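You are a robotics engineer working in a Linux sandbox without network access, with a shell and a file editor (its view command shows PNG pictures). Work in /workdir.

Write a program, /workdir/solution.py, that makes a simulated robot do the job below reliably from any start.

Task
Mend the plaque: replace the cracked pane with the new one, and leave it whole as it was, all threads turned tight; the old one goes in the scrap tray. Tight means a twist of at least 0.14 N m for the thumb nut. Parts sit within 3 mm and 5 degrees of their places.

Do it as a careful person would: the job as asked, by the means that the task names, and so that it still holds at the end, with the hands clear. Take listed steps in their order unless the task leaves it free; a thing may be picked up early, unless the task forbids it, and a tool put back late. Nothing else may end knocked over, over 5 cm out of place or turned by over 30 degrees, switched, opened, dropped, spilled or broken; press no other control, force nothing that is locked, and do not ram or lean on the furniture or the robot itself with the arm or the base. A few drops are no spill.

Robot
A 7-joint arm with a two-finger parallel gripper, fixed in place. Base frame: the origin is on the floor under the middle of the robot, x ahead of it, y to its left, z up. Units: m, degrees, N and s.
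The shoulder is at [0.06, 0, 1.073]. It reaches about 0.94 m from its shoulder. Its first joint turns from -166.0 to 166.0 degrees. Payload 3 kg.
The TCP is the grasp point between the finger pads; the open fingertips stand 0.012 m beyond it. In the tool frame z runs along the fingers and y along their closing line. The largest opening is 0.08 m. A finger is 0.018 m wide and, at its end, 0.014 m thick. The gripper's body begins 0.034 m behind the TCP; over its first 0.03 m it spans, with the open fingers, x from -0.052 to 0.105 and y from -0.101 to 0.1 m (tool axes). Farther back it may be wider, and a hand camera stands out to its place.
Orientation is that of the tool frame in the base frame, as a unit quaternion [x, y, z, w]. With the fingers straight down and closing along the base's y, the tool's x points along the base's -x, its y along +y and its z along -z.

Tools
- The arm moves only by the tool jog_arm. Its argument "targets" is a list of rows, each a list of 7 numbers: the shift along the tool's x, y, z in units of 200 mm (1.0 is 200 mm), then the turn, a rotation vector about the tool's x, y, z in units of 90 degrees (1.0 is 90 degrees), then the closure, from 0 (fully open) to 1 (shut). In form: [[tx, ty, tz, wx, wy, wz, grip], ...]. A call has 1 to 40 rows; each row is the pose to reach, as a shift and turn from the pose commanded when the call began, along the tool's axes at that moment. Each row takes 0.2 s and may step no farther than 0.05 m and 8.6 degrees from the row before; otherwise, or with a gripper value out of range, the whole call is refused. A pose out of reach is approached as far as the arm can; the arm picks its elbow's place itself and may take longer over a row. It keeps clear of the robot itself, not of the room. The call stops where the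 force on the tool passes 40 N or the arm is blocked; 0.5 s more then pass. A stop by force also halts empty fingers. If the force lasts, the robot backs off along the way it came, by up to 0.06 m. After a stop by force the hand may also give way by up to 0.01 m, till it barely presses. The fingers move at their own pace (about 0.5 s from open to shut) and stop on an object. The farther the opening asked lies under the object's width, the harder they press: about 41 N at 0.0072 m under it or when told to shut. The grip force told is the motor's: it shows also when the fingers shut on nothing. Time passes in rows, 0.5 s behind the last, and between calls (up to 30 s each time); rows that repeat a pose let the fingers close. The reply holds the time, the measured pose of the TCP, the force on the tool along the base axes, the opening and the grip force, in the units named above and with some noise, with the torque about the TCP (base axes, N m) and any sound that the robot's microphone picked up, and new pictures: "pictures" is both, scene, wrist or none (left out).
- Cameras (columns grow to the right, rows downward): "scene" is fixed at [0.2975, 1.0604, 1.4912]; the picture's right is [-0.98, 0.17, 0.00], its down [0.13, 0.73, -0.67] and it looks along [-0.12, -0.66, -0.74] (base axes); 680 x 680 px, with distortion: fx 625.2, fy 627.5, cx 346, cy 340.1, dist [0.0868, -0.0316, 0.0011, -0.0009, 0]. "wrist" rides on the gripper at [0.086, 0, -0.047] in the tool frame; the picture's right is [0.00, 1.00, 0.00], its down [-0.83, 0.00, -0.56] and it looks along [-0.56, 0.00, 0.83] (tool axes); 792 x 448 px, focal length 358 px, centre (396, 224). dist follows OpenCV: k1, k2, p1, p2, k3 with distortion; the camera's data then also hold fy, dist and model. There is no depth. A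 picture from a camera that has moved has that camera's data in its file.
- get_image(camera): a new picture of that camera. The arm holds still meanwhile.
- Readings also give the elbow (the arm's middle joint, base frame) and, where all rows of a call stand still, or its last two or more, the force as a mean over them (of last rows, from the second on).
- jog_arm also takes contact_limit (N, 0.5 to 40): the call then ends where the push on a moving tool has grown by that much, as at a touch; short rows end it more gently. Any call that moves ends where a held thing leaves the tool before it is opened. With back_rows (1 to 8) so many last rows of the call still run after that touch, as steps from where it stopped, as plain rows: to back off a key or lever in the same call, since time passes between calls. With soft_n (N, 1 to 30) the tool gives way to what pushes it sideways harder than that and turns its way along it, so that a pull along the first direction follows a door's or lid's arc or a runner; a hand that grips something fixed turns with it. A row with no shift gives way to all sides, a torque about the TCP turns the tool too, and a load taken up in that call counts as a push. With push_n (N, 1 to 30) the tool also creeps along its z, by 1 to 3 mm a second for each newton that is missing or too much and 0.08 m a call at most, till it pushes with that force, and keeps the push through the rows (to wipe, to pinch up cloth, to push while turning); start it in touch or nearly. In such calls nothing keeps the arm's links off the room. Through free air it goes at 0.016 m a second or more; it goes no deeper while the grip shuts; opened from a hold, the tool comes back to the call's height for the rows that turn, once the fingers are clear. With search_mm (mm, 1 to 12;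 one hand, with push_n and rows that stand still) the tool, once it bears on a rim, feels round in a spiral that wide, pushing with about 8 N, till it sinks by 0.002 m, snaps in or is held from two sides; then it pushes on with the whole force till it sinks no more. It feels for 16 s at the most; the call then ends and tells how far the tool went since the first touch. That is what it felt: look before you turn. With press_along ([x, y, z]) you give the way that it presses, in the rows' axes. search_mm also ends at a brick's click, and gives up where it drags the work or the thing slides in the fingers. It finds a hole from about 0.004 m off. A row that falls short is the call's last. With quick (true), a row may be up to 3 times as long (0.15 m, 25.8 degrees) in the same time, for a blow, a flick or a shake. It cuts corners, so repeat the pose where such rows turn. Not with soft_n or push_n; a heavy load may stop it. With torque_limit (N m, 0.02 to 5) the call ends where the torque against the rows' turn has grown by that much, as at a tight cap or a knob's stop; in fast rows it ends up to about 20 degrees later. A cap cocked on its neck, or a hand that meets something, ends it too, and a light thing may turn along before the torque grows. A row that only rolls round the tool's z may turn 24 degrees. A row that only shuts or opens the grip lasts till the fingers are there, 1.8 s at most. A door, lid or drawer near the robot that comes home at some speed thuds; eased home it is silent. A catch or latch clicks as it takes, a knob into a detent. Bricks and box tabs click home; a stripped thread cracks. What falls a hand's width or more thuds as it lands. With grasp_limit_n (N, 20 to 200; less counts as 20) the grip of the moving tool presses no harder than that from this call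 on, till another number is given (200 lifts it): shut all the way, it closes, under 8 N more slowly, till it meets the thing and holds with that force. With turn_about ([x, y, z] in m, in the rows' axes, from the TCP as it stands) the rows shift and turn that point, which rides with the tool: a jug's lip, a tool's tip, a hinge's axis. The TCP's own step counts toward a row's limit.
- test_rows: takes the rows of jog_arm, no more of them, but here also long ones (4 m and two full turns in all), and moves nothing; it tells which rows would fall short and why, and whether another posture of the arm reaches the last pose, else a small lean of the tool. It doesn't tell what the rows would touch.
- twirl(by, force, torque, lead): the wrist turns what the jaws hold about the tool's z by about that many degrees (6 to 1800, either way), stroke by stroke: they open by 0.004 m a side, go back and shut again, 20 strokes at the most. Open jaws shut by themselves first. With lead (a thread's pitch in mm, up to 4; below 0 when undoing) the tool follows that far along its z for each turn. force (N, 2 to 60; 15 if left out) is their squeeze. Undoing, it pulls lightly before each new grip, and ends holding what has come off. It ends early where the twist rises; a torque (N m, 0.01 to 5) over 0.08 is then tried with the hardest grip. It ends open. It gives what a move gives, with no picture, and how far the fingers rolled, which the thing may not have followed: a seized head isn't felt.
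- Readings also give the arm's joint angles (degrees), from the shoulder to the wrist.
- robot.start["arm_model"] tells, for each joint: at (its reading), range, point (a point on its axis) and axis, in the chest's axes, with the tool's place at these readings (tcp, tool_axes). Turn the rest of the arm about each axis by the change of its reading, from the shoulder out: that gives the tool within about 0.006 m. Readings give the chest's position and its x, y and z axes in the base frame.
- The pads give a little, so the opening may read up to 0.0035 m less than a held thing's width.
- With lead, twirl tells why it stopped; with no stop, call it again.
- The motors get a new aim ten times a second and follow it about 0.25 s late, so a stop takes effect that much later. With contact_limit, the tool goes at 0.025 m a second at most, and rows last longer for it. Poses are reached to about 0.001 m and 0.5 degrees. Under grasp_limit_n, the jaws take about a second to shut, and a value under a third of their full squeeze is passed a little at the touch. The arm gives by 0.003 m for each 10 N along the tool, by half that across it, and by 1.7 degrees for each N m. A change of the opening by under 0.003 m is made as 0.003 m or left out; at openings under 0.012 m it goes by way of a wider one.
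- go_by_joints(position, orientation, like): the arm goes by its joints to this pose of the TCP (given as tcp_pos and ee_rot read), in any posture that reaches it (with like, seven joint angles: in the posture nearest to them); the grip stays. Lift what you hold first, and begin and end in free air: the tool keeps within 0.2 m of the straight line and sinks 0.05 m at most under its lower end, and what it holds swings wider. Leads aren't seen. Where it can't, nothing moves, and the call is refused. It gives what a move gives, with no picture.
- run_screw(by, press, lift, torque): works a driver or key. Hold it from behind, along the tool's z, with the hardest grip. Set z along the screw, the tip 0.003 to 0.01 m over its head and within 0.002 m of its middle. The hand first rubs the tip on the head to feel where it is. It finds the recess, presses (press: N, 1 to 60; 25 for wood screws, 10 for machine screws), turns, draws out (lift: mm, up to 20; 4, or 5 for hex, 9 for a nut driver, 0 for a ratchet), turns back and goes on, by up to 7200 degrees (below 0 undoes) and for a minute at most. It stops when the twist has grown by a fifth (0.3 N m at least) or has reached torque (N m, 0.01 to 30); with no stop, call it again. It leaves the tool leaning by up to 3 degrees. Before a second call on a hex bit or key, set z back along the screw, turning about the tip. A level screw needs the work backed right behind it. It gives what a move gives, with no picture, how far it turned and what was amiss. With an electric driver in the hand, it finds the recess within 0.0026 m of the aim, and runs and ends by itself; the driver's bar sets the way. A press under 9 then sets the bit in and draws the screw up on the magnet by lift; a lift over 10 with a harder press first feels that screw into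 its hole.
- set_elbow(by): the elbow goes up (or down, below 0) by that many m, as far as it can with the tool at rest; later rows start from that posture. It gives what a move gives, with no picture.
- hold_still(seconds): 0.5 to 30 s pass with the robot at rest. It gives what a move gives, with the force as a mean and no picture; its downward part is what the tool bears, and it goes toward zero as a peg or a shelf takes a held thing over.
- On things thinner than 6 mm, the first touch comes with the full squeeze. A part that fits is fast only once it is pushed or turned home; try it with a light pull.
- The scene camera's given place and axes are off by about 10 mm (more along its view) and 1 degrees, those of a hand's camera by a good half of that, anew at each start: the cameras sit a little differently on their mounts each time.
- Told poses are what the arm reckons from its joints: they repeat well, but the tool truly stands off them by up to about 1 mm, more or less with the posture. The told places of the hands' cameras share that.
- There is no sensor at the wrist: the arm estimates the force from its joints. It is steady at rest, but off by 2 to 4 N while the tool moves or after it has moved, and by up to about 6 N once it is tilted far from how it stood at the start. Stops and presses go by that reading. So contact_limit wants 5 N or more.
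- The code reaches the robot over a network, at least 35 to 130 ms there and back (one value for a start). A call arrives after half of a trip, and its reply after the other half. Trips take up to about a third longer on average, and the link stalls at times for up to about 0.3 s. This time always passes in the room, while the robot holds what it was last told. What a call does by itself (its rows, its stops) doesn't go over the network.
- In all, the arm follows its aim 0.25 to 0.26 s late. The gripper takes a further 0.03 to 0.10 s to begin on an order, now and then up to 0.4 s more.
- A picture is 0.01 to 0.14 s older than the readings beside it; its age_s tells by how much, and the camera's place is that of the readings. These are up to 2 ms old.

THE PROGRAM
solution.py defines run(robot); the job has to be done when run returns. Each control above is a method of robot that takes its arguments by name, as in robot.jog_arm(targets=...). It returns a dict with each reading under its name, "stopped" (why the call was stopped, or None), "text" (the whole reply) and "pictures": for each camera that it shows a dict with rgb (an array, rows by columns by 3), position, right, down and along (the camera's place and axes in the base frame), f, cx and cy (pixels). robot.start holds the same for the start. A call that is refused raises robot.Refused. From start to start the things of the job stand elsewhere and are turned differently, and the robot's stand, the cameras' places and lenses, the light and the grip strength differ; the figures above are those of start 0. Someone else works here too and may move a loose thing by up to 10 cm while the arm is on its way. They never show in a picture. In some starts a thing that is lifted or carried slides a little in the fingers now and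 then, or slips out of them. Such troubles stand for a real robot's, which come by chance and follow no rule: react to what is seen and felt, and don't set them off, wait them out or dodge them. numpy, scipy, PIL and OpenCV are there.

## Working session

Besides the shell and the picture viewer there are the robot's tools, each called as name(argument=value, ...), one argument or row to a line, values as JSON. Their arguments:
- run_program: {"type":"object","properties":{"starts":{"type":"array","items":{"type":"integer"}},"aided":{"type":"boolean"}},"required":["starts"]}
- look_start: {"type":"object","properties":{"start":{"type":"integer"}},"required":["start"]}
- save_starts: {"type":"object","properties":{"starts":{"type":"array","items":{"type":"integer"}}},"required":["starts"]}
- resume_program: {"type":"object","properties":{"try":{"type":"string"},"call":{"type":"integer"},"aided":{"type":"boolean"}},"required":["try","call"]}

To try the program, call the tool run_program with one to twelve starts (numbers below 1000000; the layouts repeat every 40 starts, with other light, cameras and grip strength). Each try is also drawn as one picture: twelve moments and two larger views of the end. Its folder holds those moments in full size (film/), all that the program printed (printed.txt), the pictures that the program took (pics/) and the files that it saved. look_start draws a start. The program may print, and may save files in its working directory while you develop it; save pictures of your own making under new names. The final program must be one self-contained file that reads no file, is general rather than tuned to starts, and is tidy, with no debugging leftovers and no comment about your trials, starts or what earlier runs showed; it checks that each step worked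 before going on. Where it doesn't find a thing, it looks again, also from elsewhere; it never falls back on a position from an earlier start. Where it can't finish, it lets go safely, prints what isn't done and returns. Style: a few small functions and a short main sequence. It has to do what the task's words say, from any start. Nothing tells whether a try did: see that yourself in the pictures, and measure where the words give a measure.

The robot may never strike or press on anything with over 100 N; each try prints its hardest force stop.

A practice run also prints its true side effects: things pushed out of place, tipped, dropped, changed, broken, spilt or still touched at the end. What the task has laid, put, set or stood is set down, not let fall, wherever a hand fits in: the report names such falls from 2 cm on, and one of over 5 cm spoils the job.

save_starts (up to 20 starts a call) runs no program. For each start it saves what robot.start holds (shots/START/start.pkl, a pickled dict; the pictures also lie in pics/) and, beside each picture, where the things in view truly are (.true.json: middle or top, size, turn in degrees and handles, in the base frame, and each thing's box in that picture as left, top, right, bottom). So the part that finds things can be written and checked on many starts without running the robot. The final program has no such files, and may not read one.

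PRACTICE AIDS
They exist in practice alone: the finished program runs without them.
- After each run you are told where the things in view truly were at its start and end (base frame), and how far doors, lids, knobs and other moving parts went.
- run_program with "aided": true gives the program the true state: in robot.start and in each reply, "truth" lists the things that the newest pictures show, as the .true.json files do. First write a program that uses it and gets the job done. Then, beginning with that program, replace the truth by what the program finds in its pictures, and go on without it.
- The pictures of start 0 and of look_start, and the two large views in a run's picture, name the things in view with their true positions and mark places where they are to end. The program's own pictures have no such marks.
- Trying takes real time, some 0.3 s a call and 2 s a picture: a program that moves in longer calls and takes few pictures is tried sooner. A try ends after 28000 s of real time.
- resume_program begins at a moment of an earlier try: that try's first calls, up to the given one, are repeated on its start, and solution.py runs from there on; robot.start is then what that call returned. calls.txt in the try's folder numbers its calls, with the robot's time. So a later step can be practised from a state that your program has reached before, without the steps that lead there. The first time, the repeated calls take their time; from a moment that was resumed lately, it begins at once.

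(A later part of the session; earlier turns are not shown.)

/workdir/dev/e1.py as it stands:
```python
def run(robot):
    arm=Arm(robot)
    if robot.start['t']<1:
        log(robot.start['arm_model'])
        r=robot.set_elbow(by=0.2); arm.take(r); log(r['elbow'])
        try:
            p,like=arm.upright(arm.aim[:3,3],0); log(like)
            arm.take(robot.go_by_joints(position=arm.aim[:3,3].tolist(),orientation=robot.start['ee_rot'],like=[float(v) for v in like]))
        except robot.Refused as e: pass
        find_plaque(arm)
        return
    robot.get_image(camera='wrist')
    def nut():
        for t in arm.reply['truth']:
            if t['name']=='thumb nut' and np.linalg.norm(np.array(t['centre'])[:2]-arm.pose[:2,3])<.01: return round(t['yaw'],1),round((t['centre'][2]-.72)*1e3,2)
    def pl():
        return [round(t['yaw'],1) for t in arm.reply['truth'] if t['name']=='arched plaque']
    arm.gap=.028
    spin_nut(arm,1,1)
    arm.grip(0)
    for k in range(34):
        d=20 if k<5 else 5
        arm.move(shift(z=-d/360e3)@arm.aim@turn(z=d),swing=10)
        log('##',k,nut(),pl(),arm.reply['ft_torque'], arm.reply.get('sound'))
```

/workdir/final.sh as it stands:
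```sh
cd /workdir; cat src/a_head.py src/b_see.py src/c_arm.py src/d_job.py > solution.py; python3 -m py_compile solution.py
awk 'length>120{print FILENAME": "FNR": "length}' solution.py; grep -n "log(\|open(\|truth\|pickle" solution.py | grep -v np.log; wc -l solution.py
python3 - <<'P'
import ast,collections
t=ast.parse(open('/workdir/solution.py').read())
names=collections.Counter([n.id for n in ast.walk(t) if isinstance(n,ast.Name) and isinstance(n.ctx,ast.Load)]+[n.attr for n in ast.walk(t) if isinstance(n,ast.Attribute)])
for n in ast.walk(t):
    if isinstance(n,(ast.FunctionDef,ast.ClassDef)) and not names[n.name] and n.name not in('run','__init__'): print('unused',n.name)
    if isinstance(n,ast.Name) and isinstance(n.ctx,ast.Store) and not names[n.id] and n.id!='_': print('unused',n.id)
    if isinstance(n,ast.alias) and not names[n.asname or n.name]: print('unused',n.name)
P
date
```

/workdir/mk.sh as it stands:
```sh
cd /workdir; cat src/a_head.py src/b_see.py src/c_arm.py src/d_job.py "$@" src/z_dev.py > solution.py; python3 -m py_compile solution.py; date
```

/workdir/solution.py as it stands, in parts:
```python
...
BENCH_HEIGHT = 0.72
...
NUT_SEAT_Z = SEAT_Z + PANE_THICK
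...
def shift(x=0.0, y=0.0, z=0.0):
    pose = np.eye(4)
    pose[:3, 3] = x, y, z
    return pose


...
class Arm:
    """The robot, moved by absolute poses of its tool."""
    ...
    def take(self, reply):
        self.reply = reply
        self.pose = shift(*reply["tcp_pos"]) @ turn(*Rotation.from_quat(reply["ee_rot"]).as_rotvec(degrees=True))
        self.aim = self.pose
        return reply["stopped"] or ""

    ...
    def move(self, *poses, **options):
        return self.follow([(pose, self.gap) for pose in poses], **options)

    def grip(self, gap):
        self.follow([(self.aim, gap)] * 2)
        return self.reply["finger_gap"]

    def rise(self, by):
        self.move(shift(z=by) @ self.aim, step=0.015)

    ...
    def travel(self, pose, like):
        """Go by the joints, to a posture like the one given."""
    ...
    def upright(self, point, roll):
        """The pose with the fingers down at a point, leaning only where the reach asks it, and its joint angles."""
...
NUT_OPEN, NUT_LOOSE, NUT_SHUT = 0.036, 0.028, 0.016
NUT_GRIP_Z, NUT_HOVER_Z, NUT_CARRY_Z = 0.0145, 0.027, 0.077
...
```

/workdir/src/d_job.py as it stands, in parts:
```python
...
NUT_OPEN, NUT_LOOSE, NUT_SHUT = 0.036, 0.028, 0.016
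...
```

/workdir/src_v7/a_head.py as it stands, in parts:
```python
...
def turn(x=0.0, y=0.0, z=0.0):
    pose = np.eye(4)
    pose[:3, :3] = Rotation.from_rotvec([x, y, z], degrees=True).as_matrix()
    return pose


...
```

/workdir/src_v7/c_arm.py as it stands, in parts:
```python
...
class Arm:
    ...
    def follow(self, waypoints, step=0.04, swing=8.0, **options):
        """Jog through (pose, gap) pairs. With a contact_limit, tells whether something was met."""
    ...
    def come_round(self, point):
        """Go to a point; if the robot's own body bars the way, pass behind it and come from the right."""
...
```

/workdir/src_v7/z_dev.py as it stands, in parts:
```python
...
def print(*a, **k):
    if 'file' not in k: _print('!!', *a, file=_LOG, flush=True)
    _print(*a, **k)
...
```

View /workdir/runs/074_start4012/film.png

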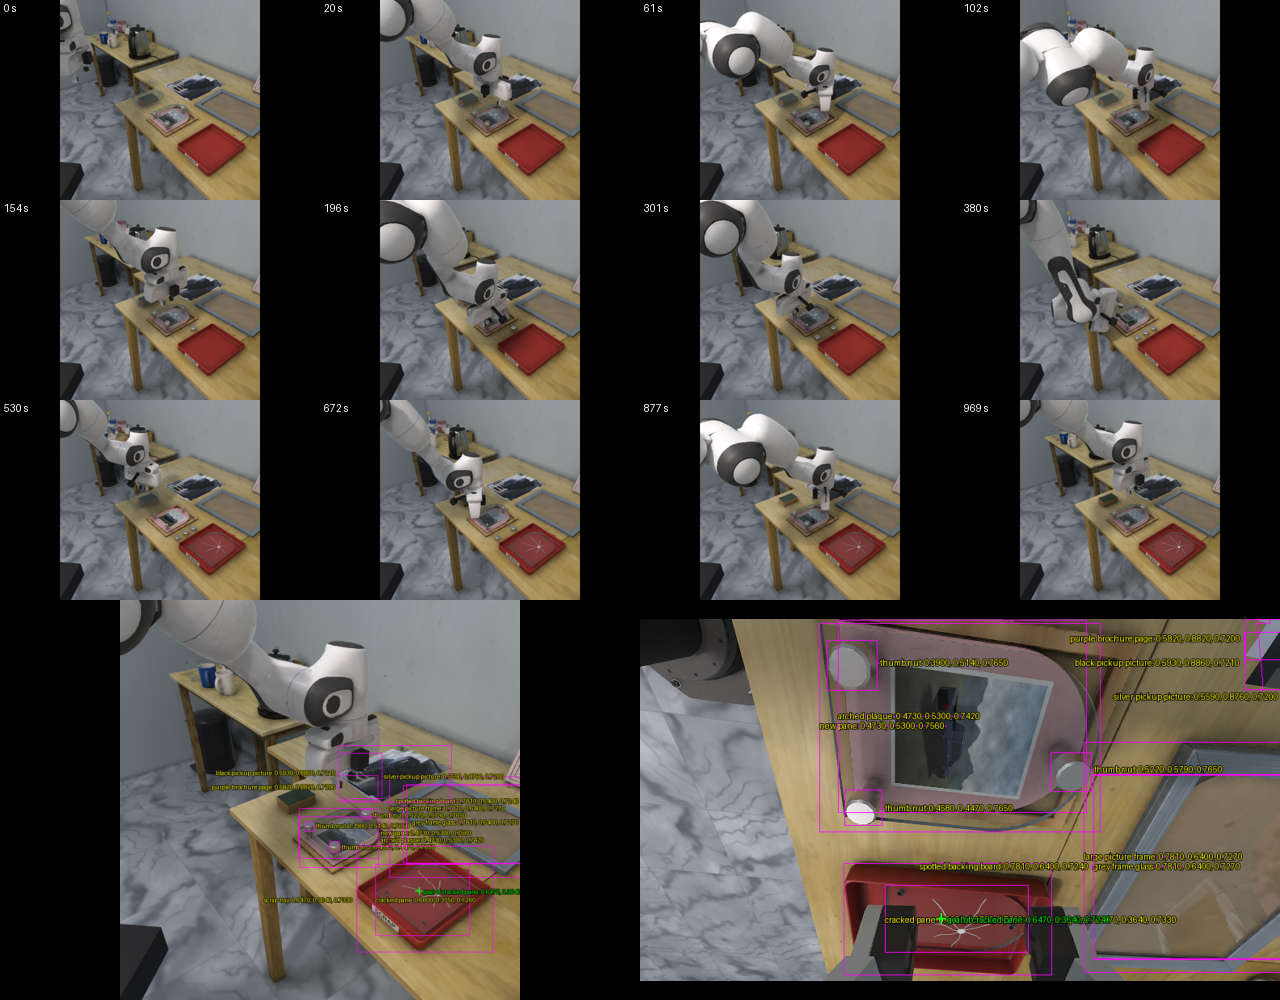

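```bash
cd /workdir && ls runs/074_start4012 && grep -n "twirl" runs/074_start4012/calls.txt | cut -c1-260; grep -n -i "left the tool" runs/074_start401[27]/calls.txt | cut -c1-260; sed -n 104,122p runs/074_start4012/calls.txt | cut -c1-160; grep -h "twir" runs/052_start3037/log.txt | cut -c1-330
```

```text
calls.txt
film
film.png
pics
printed.txt
solution.py
40:40 129.3 s twirl
64:64 233.8 s twirl
88:88 338.3 s twirl
237:237 701.7 s twirl
271:271 829.8 s twirl
305:305 958.9 s twirl
104 373.3 s jog_arm
105 374.6 s jog_arm
106 379.7 s jog_arm
107 380.9 s jog_arm
108 383.0 s jog_arm
109 383.8 s jog_arm
110 385.4 s jog_arm
111 386.4 s hold_still
112 387.6 s jog_arm
113 389.3 s jog_arm
114 390.1 s jog_arm
115 393.6 s go_by_joints
116 393.7 s get_image
117 398.6 s go_by_joints
118 398.7 s get_image
119 399.4 s go_by_joints
120 399.5 s get_image
121 404.4 s go_by_joints
122 404.5 s get_image
40 unscrew_nut<remove_nut twir t128 [ 0.6 68.8 64. ] F [ 0. -0. -0.] Tz -0.14 g 21.6 17 q 43 70 36 59 -39 61 -190 fingers rolled: -250.0|strokes: 2|stopped: it has come off its thread and is still held
64 unscrew_nut<remove_nut twir t230 [ 48.2 -70.9  64. ] F [-0. -0.  0.] Tz -0.15 g 21.6 20 q 18 53 47 105 -53 47 -194 fingers rolled: -270.0|strokes: 2|stopped: it has come off its thread and is still held
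88 unscrew_nut<remove_nut twir t332 [-47.9 -70.5  63.4] F [ 1.  0. -1.] Tz -0.15 g 21.6 18 q 30 57 47 97 -53 50 -195 fingers rolled: -270.0|strokes: 2|stopped: it has come off its thread and is still held
204 tighten_nut<fit_nut twir t629 [-47.1 -69.8  52.4] F [ 1. -1.  0.] Tz -0.18 g 34.2 0 q 61 45 10 100 -12 36 -37 fingers rolled: 315.0|strokes: 4|stopped: the twist at the wrist rose to the torque asked for
238 tighten_nut<fit_nut twir t758 [ 49.  -69.9  52.7] F [1. 1. 0.] Tz 0.04 g 34.2 0 q 63 40 -1 108 0 32 -43 fingers rolled: 325.0|strokes: 4|stopped: the twist at the wrist rose to the torque asked for
272 tighten_nut<fit_nut twir t886 [-0.9 69.5 53.2] F [ 1.  0. -0.] Tz 0.1 g 34.2 0 q 61 66 4 58 -4 56 -42 fingers rolled: 305.0|strokes: 4|stopped: the twist at the wrist rose to the torque asked for
```

run_program(
  starts=[4000,4001,4002,4003,4004,4005,4018,4019,4020,4021,4022,4023],
)

```text
start 4000: the program ran to its end; ended at 989 s after 318 calls; force stops 0; side effects: none; picture: runs/075_start4000/film.png
truly, at the start (base frame, m): new pane middle [0.155, 0.707, 0.752], turned -45.0 degrees; thumb nut middle [0.213, 0.55, 0.765], turned -45.0 degrees; thumb nut middle [0.281, 0.482, 0.765], turned -45.0 degrees; thumb nut middle [0.346, 0.615, 0.765], turned -45.0 degrees; cracked pane middle [0.297, 0.566, 0.756], turned -45.0 degrees; scrap top [0.467, 0.396, 0.724], turned -45.0 degrees; scrap tray middle [0.467, 0.396, 0.733], turned -45.0 degrees; arched plaque middle [0.297, 0.566, 0.742], turned -45.0 degrees; wall bumper middle [0.651, 0.212, 0.735], turned -45.0 degrees
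truly, at the end (base frame, m): new pane middle [0.298, 0.566, 0.756], turned -45.0 degrees; thumb nut middle [0.214, 0.55, 0.765], turned -45.0 degrees; thumb nut middle [0.282, 0.482, 0.765], turned 20.0 degrees; thumb nut middle [0.346, 0.615, 0.765], turned -16.0 degrees; cracked pane middle [0.482, 0.412, 0.726], turned -45.0 degrees; arched plaque middle [0.298, 0.566, 0.742], turned -45.0 degrees; scrap tray middle [0.47, 0.4, 0.733], turned -45.0 degrees; large picture frame middle [0.604, 0.676, 0.727], turned 138.0 degrees; grey frame glass middle [0.604, 0.676, 0.727], turned 138.0 degrees; spotted backing board middle [0.604, 0.676, 0.724], turned 138.0 degrees; silver pickup picture middle [0.382, 0.912, 0.72], its own corners [[0.222, 0.904, 0.72], [0.347, 0.755, 0.72], [0.543, 0.919, 0.72], [0.417, 1.068, 0.72]], 100% lying open; purple brochure page middle [0.405, 0.917, 0.72], its own corners [[0.366, 0.746, 0.72], [0.579, 0.942, 0.72], [0.444, 1.089, 0.72], [0.23, 0.893, 0.721]], 100% lying open; black pickup picture middle [0.416, 0.922, 0.721], its own corners [[0.385, 0.742, 0.72], [0.595, 0.952, 0.72], [0.447, 1.101, 0.72], [0.237, 0.891, 0.721]], 100% lying open
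fit_nut: a nut is no longer where it was seen
The plaque is mended.

start 4001: the program ran to its end; ended at 1001 s after 326 calls; force stops 0; side effects: none; picture: runs/075_start4001/film.png
truly, at the start (base frame, m): new pane middle [0.262, 0.742, 0.752], turned -45.0 degrees; thumb nut middle [0.32, 0.585, 0.765], turned -45.0 degrees; thumb nut middle [0.387, 0.518, 0.765], turned -45.0 degrees; thumb nut middle [0.452, 0.65, 0.765], turned -45.0 degrees; cracked pane middle [0.403, 0.601, 0.756], turned -45.0 degrees; scrap top [0.605, 0.442, 0.724], turned -38.0 degrees; scrap tray middle [0.605, 0.442, 0.733], turned -38.0 degrees; arched plaque middle [0.403, 0.601, 0.742], turned -45.0 degrees
truly, at the end (base frame, m): new pane middle [0.403, 0.601, 0.756], turned -44.0 degrees; thumb nut middle [0.32, 0.585, 0.765], turned -8.0 degrees; thumb nut middle [0.389, 0.518, 0.765], turned -20.0 degrees; thumb nut middle [0.452, 0.651, 0.765], turned -14.0 degrees; cracked pane middle [0.619, 0.459, 0.726], turned -38.0 degrees; scrap top [0.608, 0.446, 0.724], turned -38.0 degrees; arched plaque middle [0.403, 0.602, 0.742], turned -44.0 degrees; scrap tray middle [0.608, 0.446, 0.733], turned -38.0 degrees; large picture frame middle [0.711, 0.711, 0.727], turned 138.0 degrees; grey frame glass middle [0.711, 0.711, 0.727], turned 138.0 degrees; spotted backing board middle [0.711, 0.711, 0.724], turned 138.0 degrees; silver pickup picture middle [0.489, 0.947, 0.72], its own corners [[0.328, 0.94, 0.72], [0.454, 0.79, 0.72], [0.649, 0.954, 0.72], [0.524, 1.103, 0.72]], 100% lying open; purple brochure page middle [0.511, 0.952, 0.72], its own corners [[0.472, 0.781, 0.72], [0.686, 0.977, 0.72], [0.551, 1.124, 0.72], [0.337,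 0.928, 0.721]], 100% lying open; black pickup picture middle [0.523, 0.957, 0.721], its own corners [[0.492, 0.777, 0.72], [0.702, 0.987, 0.72], [0.553, 1.136, 0.72], [0.343, 0.926, 0.721]], 100% lying open
fit_nut: a nut is no longer where it was seen
The plaque is mended.

start 4002: the program ran to its end; ended at 905 s after 278 calls; force stops 0; side effects: none; picture: runs/075_start4002/film.png
truly, at the start (base frame, m): new pane middle [0.297, 0.707, 0.752], turned -45.0 degrees; thumb nut middle [0.355, 0.55, 0.765], turned -45.0 degrees; thumb nut middle [0.423, 0.482, 0.765], turned -45.0 degrees; thumb nut middle [0.487, 0.614, 0.765], turned -45.0 degrees; cracked pane middle [0.438, 0.566, 0.756], turned -45.0 degrees; scrap top [0.608, 0.396, 0.724], turned -45.0 degrees; brass hanger middle [0.776, 0.161, 0.735], turned -45.0 degrees; wall bumper middle [0.793, 0.211, 0.735], turned -45.0 degrees; scrap tray middle [0.608, 0.396, 0.733], turned -45.0 degrees; wall bumper middle [0.827, 0.177, 0.735], turned -45.0 degrees
truly, at the end (base frame, m): new pane middle [0.44, 0.566, 0.756], turned -46.0 degrees; thumb nut middle [0.356, 0.551, 0.765], turned -46.0 degrees; thumb nut middle [0.423, 0.482, 0.765], turned -21.0 degrees; thumb nut middle [0.488, 0.614, 0.765], turned -21.0 degrees; cracked pane middle [0.624, 0.412, 0.726], turned -45.0 degrees; scrap top [0.612, 0.4, 0.724], turned -45.0 degrees; arched plaque middle [0.439, 0.566, 0.742], turned -45.0 degrees; scrap tray middle [0.612, 0.4, 0.733], turned -45.0 degrees; large picture frame middle [0.746, 0.675, 0.727], turned 138.0 degrees; grey frame glass middle [0.746, 0.675, 0.727], turned 138.0 degrees; spotted backing board middle [0.746, 0.675, 0.724], turned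 138.0 degrees; silver pickup picture middle [0.524, 0.911, 0.72], its own corners [[0.364, 0.904, 0.72], [0.489, 0.755, 0.72], [0.684, 0.919, 0.72], [0.559, 1.068, 0.72]], 100% lying open; purple brochure page middle [0.547, 0.917, 0.72], its own corners [[0.507, 0.745, 0.72], [0.721, 0.941, 0.72], [0.586, 1.089, 0.72], [0.372, 0.893, 0.721]], 100% lying open; black pickup picture middle [0.558, 0.921, 0.721], its own corners [[0.527, 0.742, 0.72], [0.737, 0.952, 0.72], [0.589, 1.101, 0.72], [0.379, 0.891, 0.721]], 100% lying open
The plaque is mended.

start 4003: the program ran to its end; ended at 904 s after 278 calls; force stops 0; side effects: none; picture: runs/075_start4003/film.png
truly, at the start (base frame, m): new pane middle [0.297, 0.707, 0.752], turned -45.0 degrees; thumb nut middle [0.355, 0.55, 0.765], turned -45.0 degrees; thumb nut middle [0.423, 0.482, 0.765], turned -45.0 degrees; thumb nut middle [0.487, 0.615, 0.765], turned -45.0 degrees; cracked pane middle [0.438, 0.566, 0.756], turned -45.0 degrees; scrap top [0.628, 0.389, 0.724], turned -36.0 degrees
truly, at the end (base frame, m): new pane middle [0.439, 0.566, 0.756], turned -45.0 degrees; thumb nut middle [0.355, 0.55, 0.765], turned -47.0 degrees; thumb nut middle [0.423, 0.482, 0.765], turned -17.0 degrees; thumb nut middle [0.487, 0.615, 0.765], turned -18.0 degrees; cracked pane middle [0.642, 0.407, 0.726], turned -36.0 degrees; scrap top [0.631, 0.394, 0.724], turned -36.0 degrees; arched plaque middle [0.438, 0.566, 0.742], turned -45.0 degrees; scrap tray middle [0.631, 0.394, 0.733], turned -36.0 degrees; large picture frame middle [0.746, 0.676, 0.727], turned 138.0 degrees; grey frame glass middle [0.746, 0.676, 0.727], turned 138.0 degrees; spotted backing board middle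 [0.746, 0.676, 0.724], turned 138.0 degrees; silver pickup picture middle [0.524, 0.912, 0.72], its own corners [[0.363, 0.904, 0.72], [0.489, 0.755, 0.72], [0.684, 0.919, 0.72], [0.559, 1.068, 0.72]], 100% lying open; purple brochure page middle [0.546, 0.917, 0.72], its own corners [[0.507, 0.746, 0.72], [0.721, 0.942, 0.72], [0.586, 1.089, 0.72], [0.372, 0.893, 0.721]], 100% lying open; black pickup picture middle [0.558, 0.922, 0.721], its own corners [[0.527, 0.742, 0.72], [0.737, 0.952, 0.72], [0.588, 1.101, 0.72], [0.378, 0.891, 0.721]], 100% lying open
The plaque is mended.

start 4004: the program ran to its end; ended at 912 s after 278 calls; force stops 0; side effects: none; picture: runs/075_start4004/film.png
truly, at the start (base frame, m): new pane middle [0.12, 0.742, 0.752], turned -45.0 degrees; thumb nut middle [0.178, 0.585, 0.765], turned -45.0 degrees; thumb nut middle [0.246, 0.518, 0.765], turned -45.0 degrees; thumb nut middle [0.31, 0.65, 0.765], turned -45.0 degrees; cracked pane middle [0.262, 0.601, 0.756], turned -45.0 degrees; scrap top [0.431, 0.431, 0.724], turned -45.0 degrees; scrap tray middle [0.431, 0.431, 0.733], turned -45.0 degrees; arched plaque middle [0.262, 0.601, 0.742], turned -45.0 degrees; wall bumper middle [0.616, 0.247, 0.735], turned -45.0 degrees; wall bumper middle [0.65, 0.281, 0.735], turned -45.0 degrees; brass hanger middle [0.599, 0.196, 0.735], turned -45.0 degrees; wall bumper middle [0.65, 0.213, 0.735], turned -45.0 degrees; wall bumper middle [0.684, 0.247, 0.735], turned -45.0 degrees
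truly, at the end (base frame, m): new pane middle [0.262, 0.6, 0.756], turned -45.0 degrees; thumb nut middle [0.178, 0.585, 0.765], turned -50.0 degrees; thumb nut middle [0.246, 0.517, 0.765], turned -20.0 degrees; thumb nut middle [0.311, 0.649, 0.765], turned -20.0 degrees; cracked pane middle [0.447, 0.448, 0.726], turned -45.0 degrees; scrap top [0.436, 0.436, 0.724], turned -45.0 degrees; arched plaque middle [0.262, 0.6, 0.742], turned -45.0 degrees; scrap tray middle [0.436, 0.436, 0.733], turned -45.0 degrees; large picture frame middle [0.569, 0.711, 0.727], turned 138.0 degrees; grey frame glass middle [0.569, 0.711, 0.727], turned 138.0 degrees; spotted backing board middle [0.569, 0.711, 0.724], turned 138.0 degrees; silver pickup picture middle [0.347, 0.947, 0.72], its own corners [[0.187, 0.94, 0.72], [0.312, 0.79, 0.72], [0.508, 0.954, 0.72], [0.382, 1.103, 0.72]], 100% lying open; purple brochure page middle [0.37, 0.952, 0.72], its own corners [[0.33, 0.781, 0.72], [0.544, 0.977, 0.72], [0.409, 1.124, 0.72], [0.195, 0.928, 0.721]], 100% lying open; black pickup picture middle [0.381, 0.957, 0.721], its own corners [[0.35, 0.777, 0.72], [0.56, 0.987, 0.72], [0.412, 1.136, 0.72], [0.202, 0.926, 0.721]], 100% lying open
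The plaque is mended.

start 4005: the program ran to its end; ended at 910 s after 278 calls; force stops 0; side effects: none; picture: runs/075_start4005/film.png
truly, at the start (base frame, m): new pane middle [0.66, 0.24, 0.752], turned -90.0 degrees; thumb nut middle [0.59, 0.088, 0.765], turned -90.0 degrees; thumb nut middle [0.59, -0.008, 0.765], turned -90.0 degrees; thumb nut middle [0.729, 0.04, 0.765], turned -90.0 degrees; cracked pane middle [0.66, 0.04, 0.756], turned -90.0 degrees; scrap top [0.669, -0.212, 0.724], turned -85.0 degrees; scrap tray middle [0.669, -0.212, 0.733], turned -85.0 degrees; brass hanger middle [0.612, -0.485, 0.735], turned -90.0 degrees; wall bumper middle [0.66, -0.461, 0.735], turned -90.0 degrees; wall bumper middle [0.66, -0.509, 0.735], turned -90.0 degrees; wall bumper middle [0.708, -0.461, 0.735], turned -90.0 degrees; arched plaque middle [0.66, 0.04, 0.742], turned -90.0 degrees
truly, at the end (base frame, m): new pane middle [0.66, 0.04, 0.756], turned -90.0 degrees; thumb nut middle [0.59, 0.088, 0.765], turned -95.0 degrees; thumb nut middle [0.59, -0.008, 0.765], turned -47.0 degrees; thumb nut middle [0.729, 0.04, 0.765], turned -67.0 degrees; cracked pane middle [0.692, -0.212, 0.726], turned -85.0 degrees; scrap top [0.675, -0.211, 0.724], turned -85.0 degrees; arched plaque middle [0.66, 0.04, 0.742], turned -90.0 degrees; scrap tray middle [0.675, -0.211, 0.733], turned -85.0 degrees; large picture frame middle [0.955, -0.1, 0.727], turned 93.0 degrees; grey frame glass middle [0.955, -0.1, 0.727], turned 93.0 degrees; spotted backing board middle [0.955, -0.1, 0.724], turned 93.0 degrees; silver pickup picture middle [0.965, 0.224, 0.72], its own corners [[0.846, 0.332, 0.72], [0.829, 0.138, 0.72],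 [1.084, 0.116, 0.72], [1.101, 0.31, 0.72]], 100% lying open; purple brochure page middle [0.985, 0.212, 0.72], its own corners [[0.836, 0.118, 0.72], [1.125, 0.106, 0.72], [1.134, 0.306, 0.72], [0.845, 0.318, 0.721]], 100% lying open; black pickup picture middle [0.996, 0.207, 0.721], its own corners [[0.848, 0.102, 0.72], [1.144, 0.102, 0.72], [1.144, 0.312, 0.72], [0.847, 0.312, 0.721]], 100% lying open
The plaque is mended.

start 4018: the program ran to its end; ended at 924 s after 278 calls; force stops 0; side effects: none; picture: runs/075_start4018/film.png
truly, at the start (base frame, m): new pane middle [0.191, 0.742, 0.752], turned -45.0 degrees; thumb nut middle [0.249, 0.586, 0.765], turned -45.0 degrees; thumb nut middle [0.317, 0.518, 0.765], turned -45.0 degrees; thumb nut middle [0.381, 0.65, 0.765], turned -45.0 degrees; cracked pane middle [0.332, 0.601, 0.756], turned -45.0 degrees; scrap top [0.502, 0.432, 0.724], turned -45.0 degrees
truly, at the end (base frame, m): new pane middle [0.332, 0.601, 0.756], turned -45.0 degrees; thumb nut middle [0.249, 0.585, 0.765], turned -35.0 degrees; thumb nut middle [0.317, 0.517, 0.765], turned -7.0 degrees; thumb nut middle [0.382, 0.65, 0.765], turned -22.0 degrees; cracked pane middle [0.518, 0.447, 0.726], turned -45.0 degrees; scrap top [0.505, 0.435, 0.724], turned -45.0 degrees; arched plaque middle [0.333, 0.601, 0.742], turned -45.0 degrees; scrap tray middle [0.505, 0.435, 0.733], turned -45.0 degrees; large picture frame middle [0.64, 0.711, 0.727], turned 138.0 degrees; grey frame glass middle [0.64, 0.711, 0.727], turned 138.0 degrees; spotted backing board middle [0.64, 0.711, 0.724], turned 138.0 degrees; silver pickup picture middle [0.418, 0.947, 0.72], its own corners [[0.257, 0.94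, 0.72], [0.383, 0.79, 0.72], [0.578, 0.954, 0.72], [0.452, 1.104, 0.72]], 100% lying open; purple brochure page middle [0.44, 0.953, 0.72], its own corners [[0.401, 0.781, 0.72], [0.615, 0.977, 0.72], [0.479, 1.124, 0.72], [0.266, 0.928, 0.721]], 100% lying open; black pickup picture middle [0.451, 0.957, 0.721], its own corners [[0.421, 0.778, 0.72], [0.631, 0.988, 0.72], [0.482, 1.136, 0.72], [0.272, 0.926, 0.721]], 100% lying open
The plaque is mended.

start 4019: the program ran to its end; ended at 923 s after 278 calls; force stops 0; side effects: none; picture: runs/075_start4019/film.png
truly, at the start (base frame, m): new pane middle [0.262, 0.742, 0.752], turned -45.0 degrees; thumb nut middle [0.32, 0.585, 0.765], turned -45.0 degrees; thumb nut middle [0.387, 0.518, 0.765], turned -45.0 degrees; thumb nut middle [0.452, 0.65, 0.765], turned -45.0 degrees; cracked pane middle [0.403, 0.601, 0.756], turned -45.0 degrees; scrap top [0.573, 0.431, 0.724], turned -45.0 degrees; scrap tray middle [0.573, 0.431, 0.733], turned -45.0 degrees; arched plaque middle [0.403, 0.601, 0.742], turned -45.0 degrees
truly, at the end (base frame, m): new pane middle [0.404, 0.601, 0.756], turned -45.0 degrees; thumb nut middle [0.319, 0.586, 0.765], turned -41.0 degrees; thumb nut middle [0.387, 0.518, 0.765], turned -16.0 degrees; thumb nut middle [0.452, 0.65, 0.765], turned -19.0 degrees; cracked pane middle [0.588, 0.447, 0.726], turned -45.0 degrees; scrap top [0.576, 0.435, 0.724], turned -45.0 degrees; arched plaque middle [0.403, 0.601, 0.742], turned -45.0 degrees; scrap tray middle [0.576, 0.435, 0.733], turned -45.0 degrees; large picture frame middle [0.711, 0.711, 0.727], turned 138.0 degrees; grey frame glass middle [0.711, 0.711, 0.727], turned 138.0 degrees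; spotted backing board middle [0.711, 0.711, 0.724], turned 138.0 degrees; silver pickup picture middle [0.489, 0.947, 0.72], its own corners [[0.328, 0.94, 0.72], [0.454, 0.79, 0.72], [0.649, 0.954, 0.72], [0.524, 1.103, 0.72]], 100% lying open; purple brochure page middle [0.511, 0.952, 0.72], its own corners [[0.472, 0.781, 0.72], [0.686, 0.977, 0.72], [0.551, 1.124, 0.72], [0.337, 0.928, 0.721]], 100% lying open; black pickup picture middle [0.523, 0.957, 0.721], its own corners [[0.492, 0.777, 0.72], [0.702, 0.987, 0.72], [0.553, 1.136, 0.72], [0.343, 0.926, 0.721]], 100% lying open
The plaque is mended.

start 4020: the program ran to its end; ended at 940 s after 290 calls; force stops 0; side effects: none; picture: runs/075_start4020/film.png
truly, at the start (base frame, m): new pane middle [0.191, 0.672, 0.752], turned -45.0 degrees; thumb nut middle [0.249, 0.515, 0.765], turned -45.0 degrees; thumb nut middle [0.317, 0.447, 0.765], turned -45.0 degrees; thumb nut middle [0.381, 0.579, 0.765], turned -45.0 degrees; cracked pane middle [0.332, 0.53, 0.756], turned -45.0 degrees; scrap top [0.502, 0.361, 0.724], turned -45.0 degrees
truly, at the end (base frame, m): new pane middle [0.333, 0.53, 0.756], turned -45.0 degrees; thumb nut middle [0.25, 0.515, 0.765], turned -44.0 degrees; thumb nut middle [0.317, 0.447, 0.765], turned -17.0 degrees; thumb nut middle [0.382, 0.579, 0.765], turned -12.0 degrees; cracked pane middle [0.518, 0.376, 0.726], turned -45.0 degrees; scrap top [0.505, 0.364, 0.724], turned -45.0 degrees; arched plaque middle [0.333, 0.53, 0.742], turned -45.0 degrees; scrap tray middle [0.505, 0.364, 0.733], turned -45.0 degrees; large picture frame middle [0.64, 0.64, 0.727], turned 138.0 degrees; grey frame glass middle [0.64, 0.64, 0.727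], turned 138.0 degrees; spotted backing board middle [0.64, 0.64, 0.724], turned 138.0 degrees; silver pickup picture middle [0.418, 0.876, 0.72], its own corners [[0.258, 0.869, 0.72], [0.383, 0.719, 0.72], [0.578, 0.883, 0.72], [0.453, 1.033, 0.72]], 100% lying open; purple brochure page middle [0.441, 0.882, 0.72], its own corners [[0.401, 0.71, 0.72], [0.615, 0.906, 0.72], [0.48, 1.053, 0.72], [0.266, 0.858, 0.721]], 100% lying open; black pickup picture middle [0.452, 0.886, 0.721], its own corners [[0.421, 0.707, 0.72], [0.631, 0.917, 0.72], [0.483, 1.065, 0.72], [0.273, 0.855, 0.721]], 100% lying open
The plaque is mended.

start 4021: the program ran to its end; ended at 960 s after 290 calls; force stops 0; side effects: none; picture: runs/075_start4021/film.png
truly, at the start (base frame, m): new pane middle [0.155, 0.778, 0.752], turned -45.0 degrees; thumb nut middle [0.213, 0.621, 0.765], turned -45.0 degrees; thumb nut middle [0.281, 0.553, 0.765], turned -45.0 degrees; thumb nut middle [0.346, 0.685, 0.765], turned -45.0 degrees; cracked pane middle [0.297, 0.636, 0.756], turned -45.0 degrees; scrap top [0.467, 0.467, 0.724], turned -45.0 degrees
truly, at the end (base frame, m): new pane middle [0.296, 0.637, 0.756], turned -45.0 degrees; thumb nut middle [0.213, 0.62, 0.765], turned -50.0 degrees; thumb nut middle [0.282, 0.553, 0.765], turned -27.0 degrees; thumb nut middle [0.345, 0.686, 0.765], turned -25.0 degrees; cracked pane middle [0.482, 0.484, 0.726], turned -46.0 degrees; scrap top [0.471, 0.471, 0.724], turned -45.0 degrees; arched plaque middle [0.297, 0.636, 0.742], turned -45.0 degrees; scrap tray middle [0.471, 0.471, 0.733], turned -45.0 degrees; large picture frame middle [0.604, 0.746, 0.727], turned 138.0 degrees; grey frame glass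 middle [0.604, 0.746, 0.727], turned 138.0 degrees; spotted backing board middle [0.604, 0.746, 0.724], turned 138.0 degrees; silver pickup picture middle [0.382, 0.982, 0.72], its own corners [[0.222, 0.975, 0.72], [0.347, 0.826, 0.72], [0.542, 0.99, 0.72], [0.417, 1.139, 0.72]], 100% lying open; purple brochure page middle [0.405, 0.988, 0.72], its own corners [[0.366, 0.816, 0.72], [0.579, 1.012, 0.72], [0.444, 1.16, 0.72], [0.23, 0.964, 0.721]], 100% lying open; black pickup picture middle [0.416, 0.992, 0.721], its own corners [[0.385, 0.813, 0.72], [0.595, 1.023, 0.72], [0.447, 1.171, 0.72], [0.237, 0.961, 0.721]], 100% lying open
The plaque is mended.

start 4022: the program ran to its end; ended at 1029 s after 353 calls; force stops 0; side effects: none; picture: runs/075_start4022/film.png
truly, at the start (base frame, m): new pane middle [0.332, 0.672, 0.752], turned -45.0 degrees; thumb nut middle [0.39, 0.515, 0.765], turned -45.0 degrees; thumb nut middle [0.458, 0.447, 0.765], turned -45.0 degrees; thumb nut middle [0.523, 0.579, 0.765], turned -45.0 degrees; cracked pane middle [0.474, 0.53, 0.756], turned -45.0 degrees; scrap top [0.643, 0.361, 0.724], turned -45.0 degrees; brass hanger middle [0.811, 0.125, 0.735], turned -45.0 degrees
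truly, at the end (base frame, m): new pane middle [0.474, 0.53, 0.756], turned -45.0 degrees; thumb nut middle [0.391, 0.516, 0.765], turned -116.0 degrees; thumb nut middle [0.458, 0.447, 0.765], turned -8.0 degrees; thumb nut middle [0.524, 0.579, 0.765], turned -28.0 degrees; cracked pane middle [0.66, 0.376, 0.726], turned -45.0 degrees; scrap top [0.648, 0.364, 0.724], turned -45.0 degrees; arched plaque middle [0.474, 0.53, 0.742], turned -46.0 degrees; scrap tray middle [0.648, 0.364, 0.733], turned -45.0 degrees; large picture frame middle [0.781, 0.64, 0.727], turned 138.0 degrees; grey frame glass middle [0.781, 0.64, 0.727], turned 138.0 degrees; spotted backing board middle [0.781, 0.64, 0.724], turned 138.0 degrees; silver pickup picture middle [0.559, 0.876, 0.72], its own corners [[0.399, 0.869, 0.72], [0.524, 0.719, 0.72], [0.72, 0.883, 0.72], [0.594, 1.033, 0.72]], 100% lying open; purple brochure page middle [0.582, 0.882, 0.72], its own corners [[0.543, 0.71, 0.72], [0.756, 0.906, 0.72], [0.621, 1.053, 0.72], [0.407, 0.858, 0.721]], 100% lying open; black pickup picture middle [0.593, 0.886, 0.721], its own corners [[0.562, 0.707, 0.72], [0.773, 0.917, 0.72], [0.624, 1.065, 0.72], [0.414, 0.855, 0.721]], 100% lying open
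remove_nut: stopped in row 4: the held thing left the tool; the commanded pose is now the measured one
The plaque is mended.

start 4023: the program ran to its end; ended at 906 s after 278 calls; force stops 0; side effects: none; picture: runs/075_start4023/film.png
truly, at the start (base frame, m): new pane middle [0.262, 0.672, 0.752], turned -45.0 degrees; thumb nut middle [0.32, 0.515, 0.765], turned -45.0 degrees; thumb nut middle [0.387, 0.447, 0.765], turned -45.0 degrees; thumb nut middle [0.452, 0.579, 0.765], turned -45.0 degrees; cracked pane middle [0.403, 0.53, 0.756], turned -45.0 degrees; scrap top [0.573, 0.361, 0.724], turned -45.0 degrees; arched plaque middle [0.403, 0.53, 0.742], turned -45.0 degrees; scrap tray middle [0.573, 0.361, 0.733], turned -45.0 degrees
truly, at the end (base frame, m): new pane middle [0.403, 0.531, 0.756], turned -44.0 degrees; thumb nut middle [0.32, 0.514, 0.765], turned -42.0 degrees; thumb nut middle [0.389, 0.448, 0.765], turned -22.0 degrees; thumb nut middle [0.451, 0.581, 0.765], turned -18.0 degrees; cracked pane middle [0.589, 0.375, 0.726], turned -45.0 degrees; scrap top [0.576, 0.364, 0.724], turned -45.0 degrees; arched plaque middle [0.403, 0.531, 0.742], turned -44.0 degrees; scrap tray middle [0.576, 0.364, 0.733], turned -45.0 degrees; large picture frame middle [0.711, 0.64, 0.727], turned 138.0 degrees; grey frame glass middle [0.711, 0.64, 0.727], turned 138.0 degrees; spotted backing board middle [0.711, 0.64, 0.724], turned 138.0 degrees; silver pickup picture middle [0.489, 0.876, 0.72], its own corners [[0.328, 0.869, 0.72], [0.454, 0.719, 0.72], [0.649, 0.883, 0.72], [0.524, 1.033, 0.72]], 100% lying open; purple brochure page middle [0.511, 0.882, 0.72], its own corners [[0.472, 0.71, 0.72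], [0.686, 0.906, 0.72], [0.551, 1.053, 0.72], [0.337, 0.858, 0.721]], 100% lying open; black pickup picture middle [0.523, 0.886, 0.721], its own corners [[0.492, 0.707, 0.72], [0.702, 0.917, 0.72], [0.553, 1.065, 0.72], [0.343, 0.855, 0.721]], 100% lying open
The plaque is mended.
```

```bash
cd /workdir && cp solution.py solution_v7.py && cat > dev/e21.py <<'E'
def run(robot):
    arm = Arm(robot)
    def nuts(r): return [t for t in r['truth'] if t['name'] == 'thumb nut']
    for t in nuts(robot.get_image(camera='wrist')):
        c = np.array(t['centre']); out = [t['yaw']]
        for torque in (0.14, 0.18, 0.24):
            pose, like = arm.upright(np.r_[c[:2], BENCH_HEIGHT + NUT_SEAT_Z + NUT_GRIP_Z], -135)
            arm.travel(shift(z=.06) @ pose, like); arm.grip(NUT_OPEN); arm.move(pose, step=.005)
            stop = arm.take(robot.twirl(by=90, force=60, lead=1, torque=torque))
            arm.grip(NUT_OPEN); arm.rise(.07)
            n = min(nuts(robot.get_image(camera='wrist')), key=lambda u: np.linalg.norm(u['centre'] - c))
            out.append((torque, n['yaw'], 'torque asked' in stop))
        print(c.round(3), out)
E
./mk.sh dev/e21.py
```

```text
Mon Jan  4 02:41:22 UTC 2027
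```

resume_program(
  try="075_start4022",
  call=353,
  aided=true,
)

```text
start 4022: the program ran to its end; ended at 1221 s after 64 calls; force stops 0; side effects: none; picture: runs/076_start4022/film.png
truly, at the start (base frame, m): new pane middle [0.332, 0.672, 0.752], turned -45.0 degrees; thumb nut middle [0.39, 0.515, 0.765], turned -45.0 degrees; thumb nut middle [0.458, 0.447, 0.765], turned -45.0 degrees; thumb nut middle [0.523, 0.579, 0.765], turned -45.0 degrees; cracked pane middle [0.474, 0.53, 0.756], turned -45.0 degrees; scrap top [0.643, 0.361, 0.724], turned -45.0 degrees; brass hanger middle [0.811, 0.125, 0.735], turned -45.0 degrees
truly, at the end (base frame, m): new pane middle [0.473, 0.53, 0.756], turned -45.0 degrees; thumb nut middle [0.39, 0.515, 0.765], turned -125.0 degrees; thumb nut middle [0.458, 0.447, 0.765], turned -16.0 degrees; thumb nut middle [0.523, 0.579, 0.765], turned -29.0 degrees; cracked pane middle [0.66, 0.376, 0.726], turned -45.0 degrees; arched plaque middle [0.474, 0.53, 0.742], turned -45.0 degrees; scrap tray middle [0.648, 0.364, 0.733], turned -45.0 degrees; large picture frame middle [0.781, 0.64, 0.727], turned 138.0 degrees; grey frame glass middle [0.781, 0.64, 0.727], turned 138.0 degrees; spotted backing board middle [0.781, 0.64, 0.724], turned 138.0 degrees; silver pickup picture middle [0.559, 0.876, 0.72], its own corners [[0.399, 0.869, 0.72], [0.524, 0.719, 0.72], [0.72, 0.883, 0.72], [0.594, 1.033, 0.72]], 100% lying open; purple brochure page middle [0.582, 0.882, 0.72], its own corners [[0.543, 0.71, 0.72], [0.756, 0.906, 0.72], [0.621, 1.053, 0.72], [0.407, 0.858, 0.721]], 100% lying open; black pickup picture middle [0.593, 0.886, 0.721], its own corners [[0.562, 0.707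, 0.72], [0.773, 0.917, 0.72], [0.624, 1.065, 0.72], [0.414, 0.855, 0.721]], 100% lying open
[0.391 0.516 0.765] [-116.0, (0.14, -119.0, True), (0.18, -123.0, True), (0.24, -125.0, False)]
[0.458 0.447 0.765] [-8.0, (0.14, -7.0, True), (0.18, -10.0, True), (0.24, -16.0, True)]
[0.524 0.579 0.765] [-28.0, (0.14, -24.0, True), (0.18, -25.0, True), (0.24, -29.0, True)]
```

```bash
cd /workdir && sh final.sh && cmp solution.py solution_v7.py && echo restored
```

```text
1058 solution.py
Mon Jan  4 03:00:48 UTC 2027
restored
```

```bash
cd /workdir && ls dev | tr '\n' ' '; grep -l "torque" dev/*.py runs/0[01]*/solution.py | tr '\n' ' '; for d in runs/00* runs/01*; do if grep -q -i "twist\|torque asked" $d/printed.txt 2>/dev/null; then echo "== $d $(wc -l < $d/printed.txt)"; fi; done; grep twir runs/076*/log.txt | cut -c1-250
```

```text
base.py bench1.py crop.py ctx.py ctx2.py ctx_now.py drops.py e1.py e10.py e11.py e12.py e13.py e14.py e15.py e16.py e17.py e18.py e19.py e2.py e20.py e21.py e3.py e4.py e5.py e6.py e7.py e8.py e9.py fk4.py fp.py fp2.py fp3.py fp4.py fp5.py fs.py fs2.py fs3.py fs4.py geo.py kin.py m.py mount20.py nl.sh pf.py pl.sh ql.sh reach.py s1.py s2.py s3.py t.py tc.py tcal.py tcal2.py tcal3.py te.py tn.py to.py to2.py to3.py tp.py tq.py tr.py tri.py tt.py tw.py dev/base.py dev/e1.py dev/e21.py dev/e6.py runs/004_start0/solution.py runs/005_start0/solution.py runs/006_start14/solution.py runs/006_start5/solution.py runs/007_start14/solution.py runs/007_start5/solution.py runs/008_start5/solution.py runs/009_start5/solution.py runs/010_start5/solution.py runs/011_start5/solution.py runs/012_start5/solution.py runs/013_start5/solution.py runs/014_start5/solution.py runs/015_start0/solution.py runs/015_start13/solution.py runs/015_start14/solution.py runs/015_start16/solution.py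 runs/015_start19/solution.py runs/015_start23/solution.py runs/015_start27/solution.py runs/015_start35/solution.py runs/015_start38/solution.py runs/015_start4/solution.py runs/015_start5/solution.py runs/015_start7/solution.py runs/016_start1/solution.py runs/016_start14/solution.py runs/016_start4/solution.py runs/017_start33/solution.py runs/017_start4/solution.py runs/018_start1/solution.py runs/018_start10/solution.py runs/018_start11/solution.py runs/018_start12/solution.py runs/018_start14/solution.py runs/018_start15/solution.py runs/018_start2/solution.py runs/018_start3/solution.py runs/018_start4/solution.py runs/018_start6/solution.py runs/018_start8/solution.py runs/018_start9/solution.py runs/019_start1/solution.py 5  twir t1051 [-47.8 -68.4  52.4] F [-2. -1.  2.] Tz -0.07 g 34.1 0 q 54 38 3 111 -4 30 -120 fingers rolled: 11.0|strokes: 2|stopped: the twist at the wrist rose to the torque asked for
12  twir t1071 [-48.  -68.8  52.3] F [-1. -1.  2.] Tz -0.08 g 34.1 0 q 55 38 2 112 -2 30 -117 fingers rolled: 17.0|strokes: 2|stopped: the twist at the wrist rose to the torque asked for
19  twir t1097 [-48.5 -68.8  52.3] F [-1. -2.  2.] Tz 0.0 g 34.1 0 q 45 39 12 111 -14 31 -33 fingers rolled: 90.0|strokes: 3
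26  twir t1118 [ 48.1 -70.   52.3] F [-1. -1.  1.] Tz 0.0 g 34.1 0 q 43 37 5 115 -6 29 -123 fingers rolled: 2.0|strokes: 2|stopped: the twist at the wrist rose to the torque asked for
33  twir t1137 [ 47.7 -70.3  52.7] F [-0. -1.  1.] Tz -0.1 g 34.1 0 q 42 37 6 115 -7 29 -127 fingers rolled: 1.0|strokes: 2|stopped: the twist at the wrist rose to the torque asked for
40  twir t1160 [ 48.1 -69.9  52.3] F [-2. -1.  2.] Tz -0.04 g 34.1 0 q 52 37 -3 115 4 28 -83 fingers rolled: 47.0|strokes: 2|stopped: the twist at the wrist rose to the torque asked for
47  twir t1180 [ 1.7 69.9 52.5] F [-3. -1.  1.] Tz 0.14 g 34.1 0 q 49 58 3 74 -4 48 -132 fingers rolled: 1.0|strokes: 2|stopped: the twist at the wrist rose to the torque asked for
54  twir t1199 [ 1.7 70.5 52.6] F [ 0. -0. -0.] Tz 0.12 g 34.1 0 q 48 58 5 74 -6 48 -129 fingers rolled: 1.0|strokes: 2|stopped: the twist at the wrist rose to the torque asked for
61  twir t1218 [ 1.5 70.  52.7] F [-2. -2.  2.] Tz 0.0 g 34.1 0 q 49 58 3 74 -4 48 -127 fingers rolled: 1.0|strokes: 2|stopped: the twist at the wrist rose to the torque asked for
```

```bash
cd /workdir && cat dev/e6.py | head -50; grep -n torque dev/e1.py dev/base.py; grep -h "tighten_nut.*twir" runs/0[345]*/log.txt | sed 's/.*fingers rolled: //' | cut -d'|' -f1 | sort -n | awk '{a[NR]=$1} END{print NR, a[1],a[int(NR*.1)],a[int(NR*.5)],a[int(NR*.9)],a[NR]}'; grep -h "grip<lift_off_studs" runs/0[345]*/log.txt | sed 's/.* g [0-9.]* \([0-9]*\) q.*/\1/' | sort -n | uniq -c | tr '\n' ' '
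```

```text
def run(robot):
    B=Rz(-90)
    a=Arm(robot,B@[-.04,.66,0],B); a.K=Kin(robot.start); a.n=109
    def tr(tag):
        cs=[(a.B.T@(np.array(t['centre'])-a.O),t) for t in thing(a.last['truth'],'thumb nut')]
        c,t=min(cs,key=lambda x:np.linalg.norm(x[0]-a.p))
        pl=a.B.T@(np.array(thing(a.last['truth'],'arched plaque')[0]['centre'])-a.O)
        log('##',tag,c,t['yaw'],t['tilt'],'pl',pl[:2],'tcp',a.B.T@(a.last['tcp_pos']-a.O),a.last['finger_gap'],(a.B.T@a.last['contact_force']).round(1),a.last['ft_torque'][2],a.last['stopped'],a.last.get('fingers rolled',''))
    for n,park,off in (((.048,-.0695),(.117,-.06),0),((-.048,-.0695),(.118,0),.0015),((0,.0705),(.117,.061),.003)):
        p=np.array([*park,.7345])
        a.move(p+[0,0,.05],Rz(90)@D,gap=.036); a.move(p,step=.01); a.move(gap=.016); tr('grip')
        a.move(p+[0,0,.055],step=.015)
        p=np.array([n[0]+off,n[1],.779]); R,q=upright(a,p,-170)
        a.move(p+[0,0,.008],R); tr('over')
        a.move(p-[0,0,.006],step=.002,contact_limit=5); tr('touch')
        p[2]=a.p[2]
        a.path([(p,R@Rz(k*20),None) for k in range(13)],turn=24,push_n=5); tr('start')
        p[2]=a.p[2]
        a.move(gap=.028); a.path([(p,R@Rz(k*20),None) for k in range(12,-1,-1)],turn=24); tr('back')
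        p,R=strokes(a,p,R,720); tr('720')
        p,R=strokes(a,p,R,960); tr('1920')
        for k in range(2):
            r=a.take(robot.twirl(by=900,force=20,lead=1.0,torque=.2),'twirl'); tr('twirl'); log('##',r['text'].split('chest axes')[1])
            if r['stopped']: break
        a.move(a.p+[0,0,.04],gap=.036)
dev/e1.py:24:        log('##',k,nut(),pl(),arm.reply['ft_torque'], arm.reply.get('sound'))
dev/base.py:10:SKIP=('t:','tcp_pos','ee_rot','contact_force','ft_torque','finger_gap','grasp_force','joint angles','elbow','chest','joints allow')
dev/base.py:18:        log(s.n,tag,'t',r['t'],s.p,'z',s.R[:,2].round(3),'F',(s.B.T@r['contact_force']).round(1),'T',r['ft_torque'],'gap',r['finger_gap'],r['grasp_force'],'q',[round(v) for v in r['joint angles']],'|'.join(l for l in r['text'].split('\n') if not l.startswith(SKIP)))
dev/base.py:34:            if 'out of reach' in r['text'] or (r['stopped'] and not ('contact_limit' in kw or 'torque_limit' in kw or 'push_n' in kw)): raise RuntimeError(r['text'][-300:])
116 295.0 300.0 315.0 325.0 504.0
      2 32       2 33       2 34       2 35       6 36       1 37       3 38       7 39       2 40       5 41       4 42       1 43       5 44 
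```

```bash
cd /workdir && grep "grip<lift_off_studs" runs/0[345]*/log.txt | sed 's/runs.\(.*\).log.txt.* g [0-9.]* \([0-9]*\) q.*/\2 \1/' | sort -n | sed -n '1,3p;$p'; cat > dev/e22.py <<'E'
def run(robot):
    arm = Arm(robot)
    def nuts(r): return [t for t in r['truth'] if t['name'] == 'thumb nut']
    cs = [np.array(t['centre']) for t in nuts(robot.start)]
    arm.come_round(cs[0] + [0, 0, .15]); arm.travel(*arm.upright(np.mean(cs, 0) + [0, 0, .15], -90)); robot.get_image(camera='wrist')
    def yaw():
        r = arm.reply
        n = min(nuts(r), key=lambda u: np.linalg.norm(u['centre'] - c)); p = [t for t in r['truth'] if t['name'] == 'arched plaque'][0]
        return int((p['yaw'] - n['yaw'] + 180) % 360 - 180)
    for c in cs[::2]:
        pose, like = arm.upright(np.r_[c[:2], BENCH_HEIGHT + NUT_SEAT_Z + NUT_GRIP_Z], -90)
        arm.travel(shift(z=.06) @ pose, like); arm.grip(NUT_OPEN); arm.move(pose, step=.005)
        arm.follow([(pose, 0)] * 3, grasp_limit_n=200); out = []
        for a in (-5, -10, -20, -40, -90, -70, -60, -50, -40, -35, -30, -25, -20, -15, -10, -5, 0, 5, 10, 15, 20, 25, 30, 40):
            arm.follow([(pose @ turn(z=a), 0)] * 3, swing=5); out.append(f"{yaw()}:{arm.reply['ft_torque'][2]:.2f}")
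        print('grip', arm.reply['grasp_force'], *out); out = []
        for torque in (.14, .14, .18, .18, .18, .21, .21, .24, .24):
            arm.grip(NUT_OPEN); arm.move(pose @ turn(z=90), swing=20); arm.grip(0); arm.move(pose @ turn(z=-45 - np.random.rand() * 30), swing=20); arm.grip(NUT_LOOSE)
            stop = arm.take(robot.twirl(by=400, force=60, lead=1, torque=torque))
            out.append(f"{torque}>{yaw()}{'' if 'torque asked' in stop else '(' + stop + ')'}")
        print(*out)
        arm.grip(NUT_OPEN); arm.rise(.07)
E
./mk.sh dev/e22.py
```

```text
32 030_start25
32 046_start3035
33 030_start36
44 046_start3033
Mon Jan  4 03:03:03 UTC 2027
```

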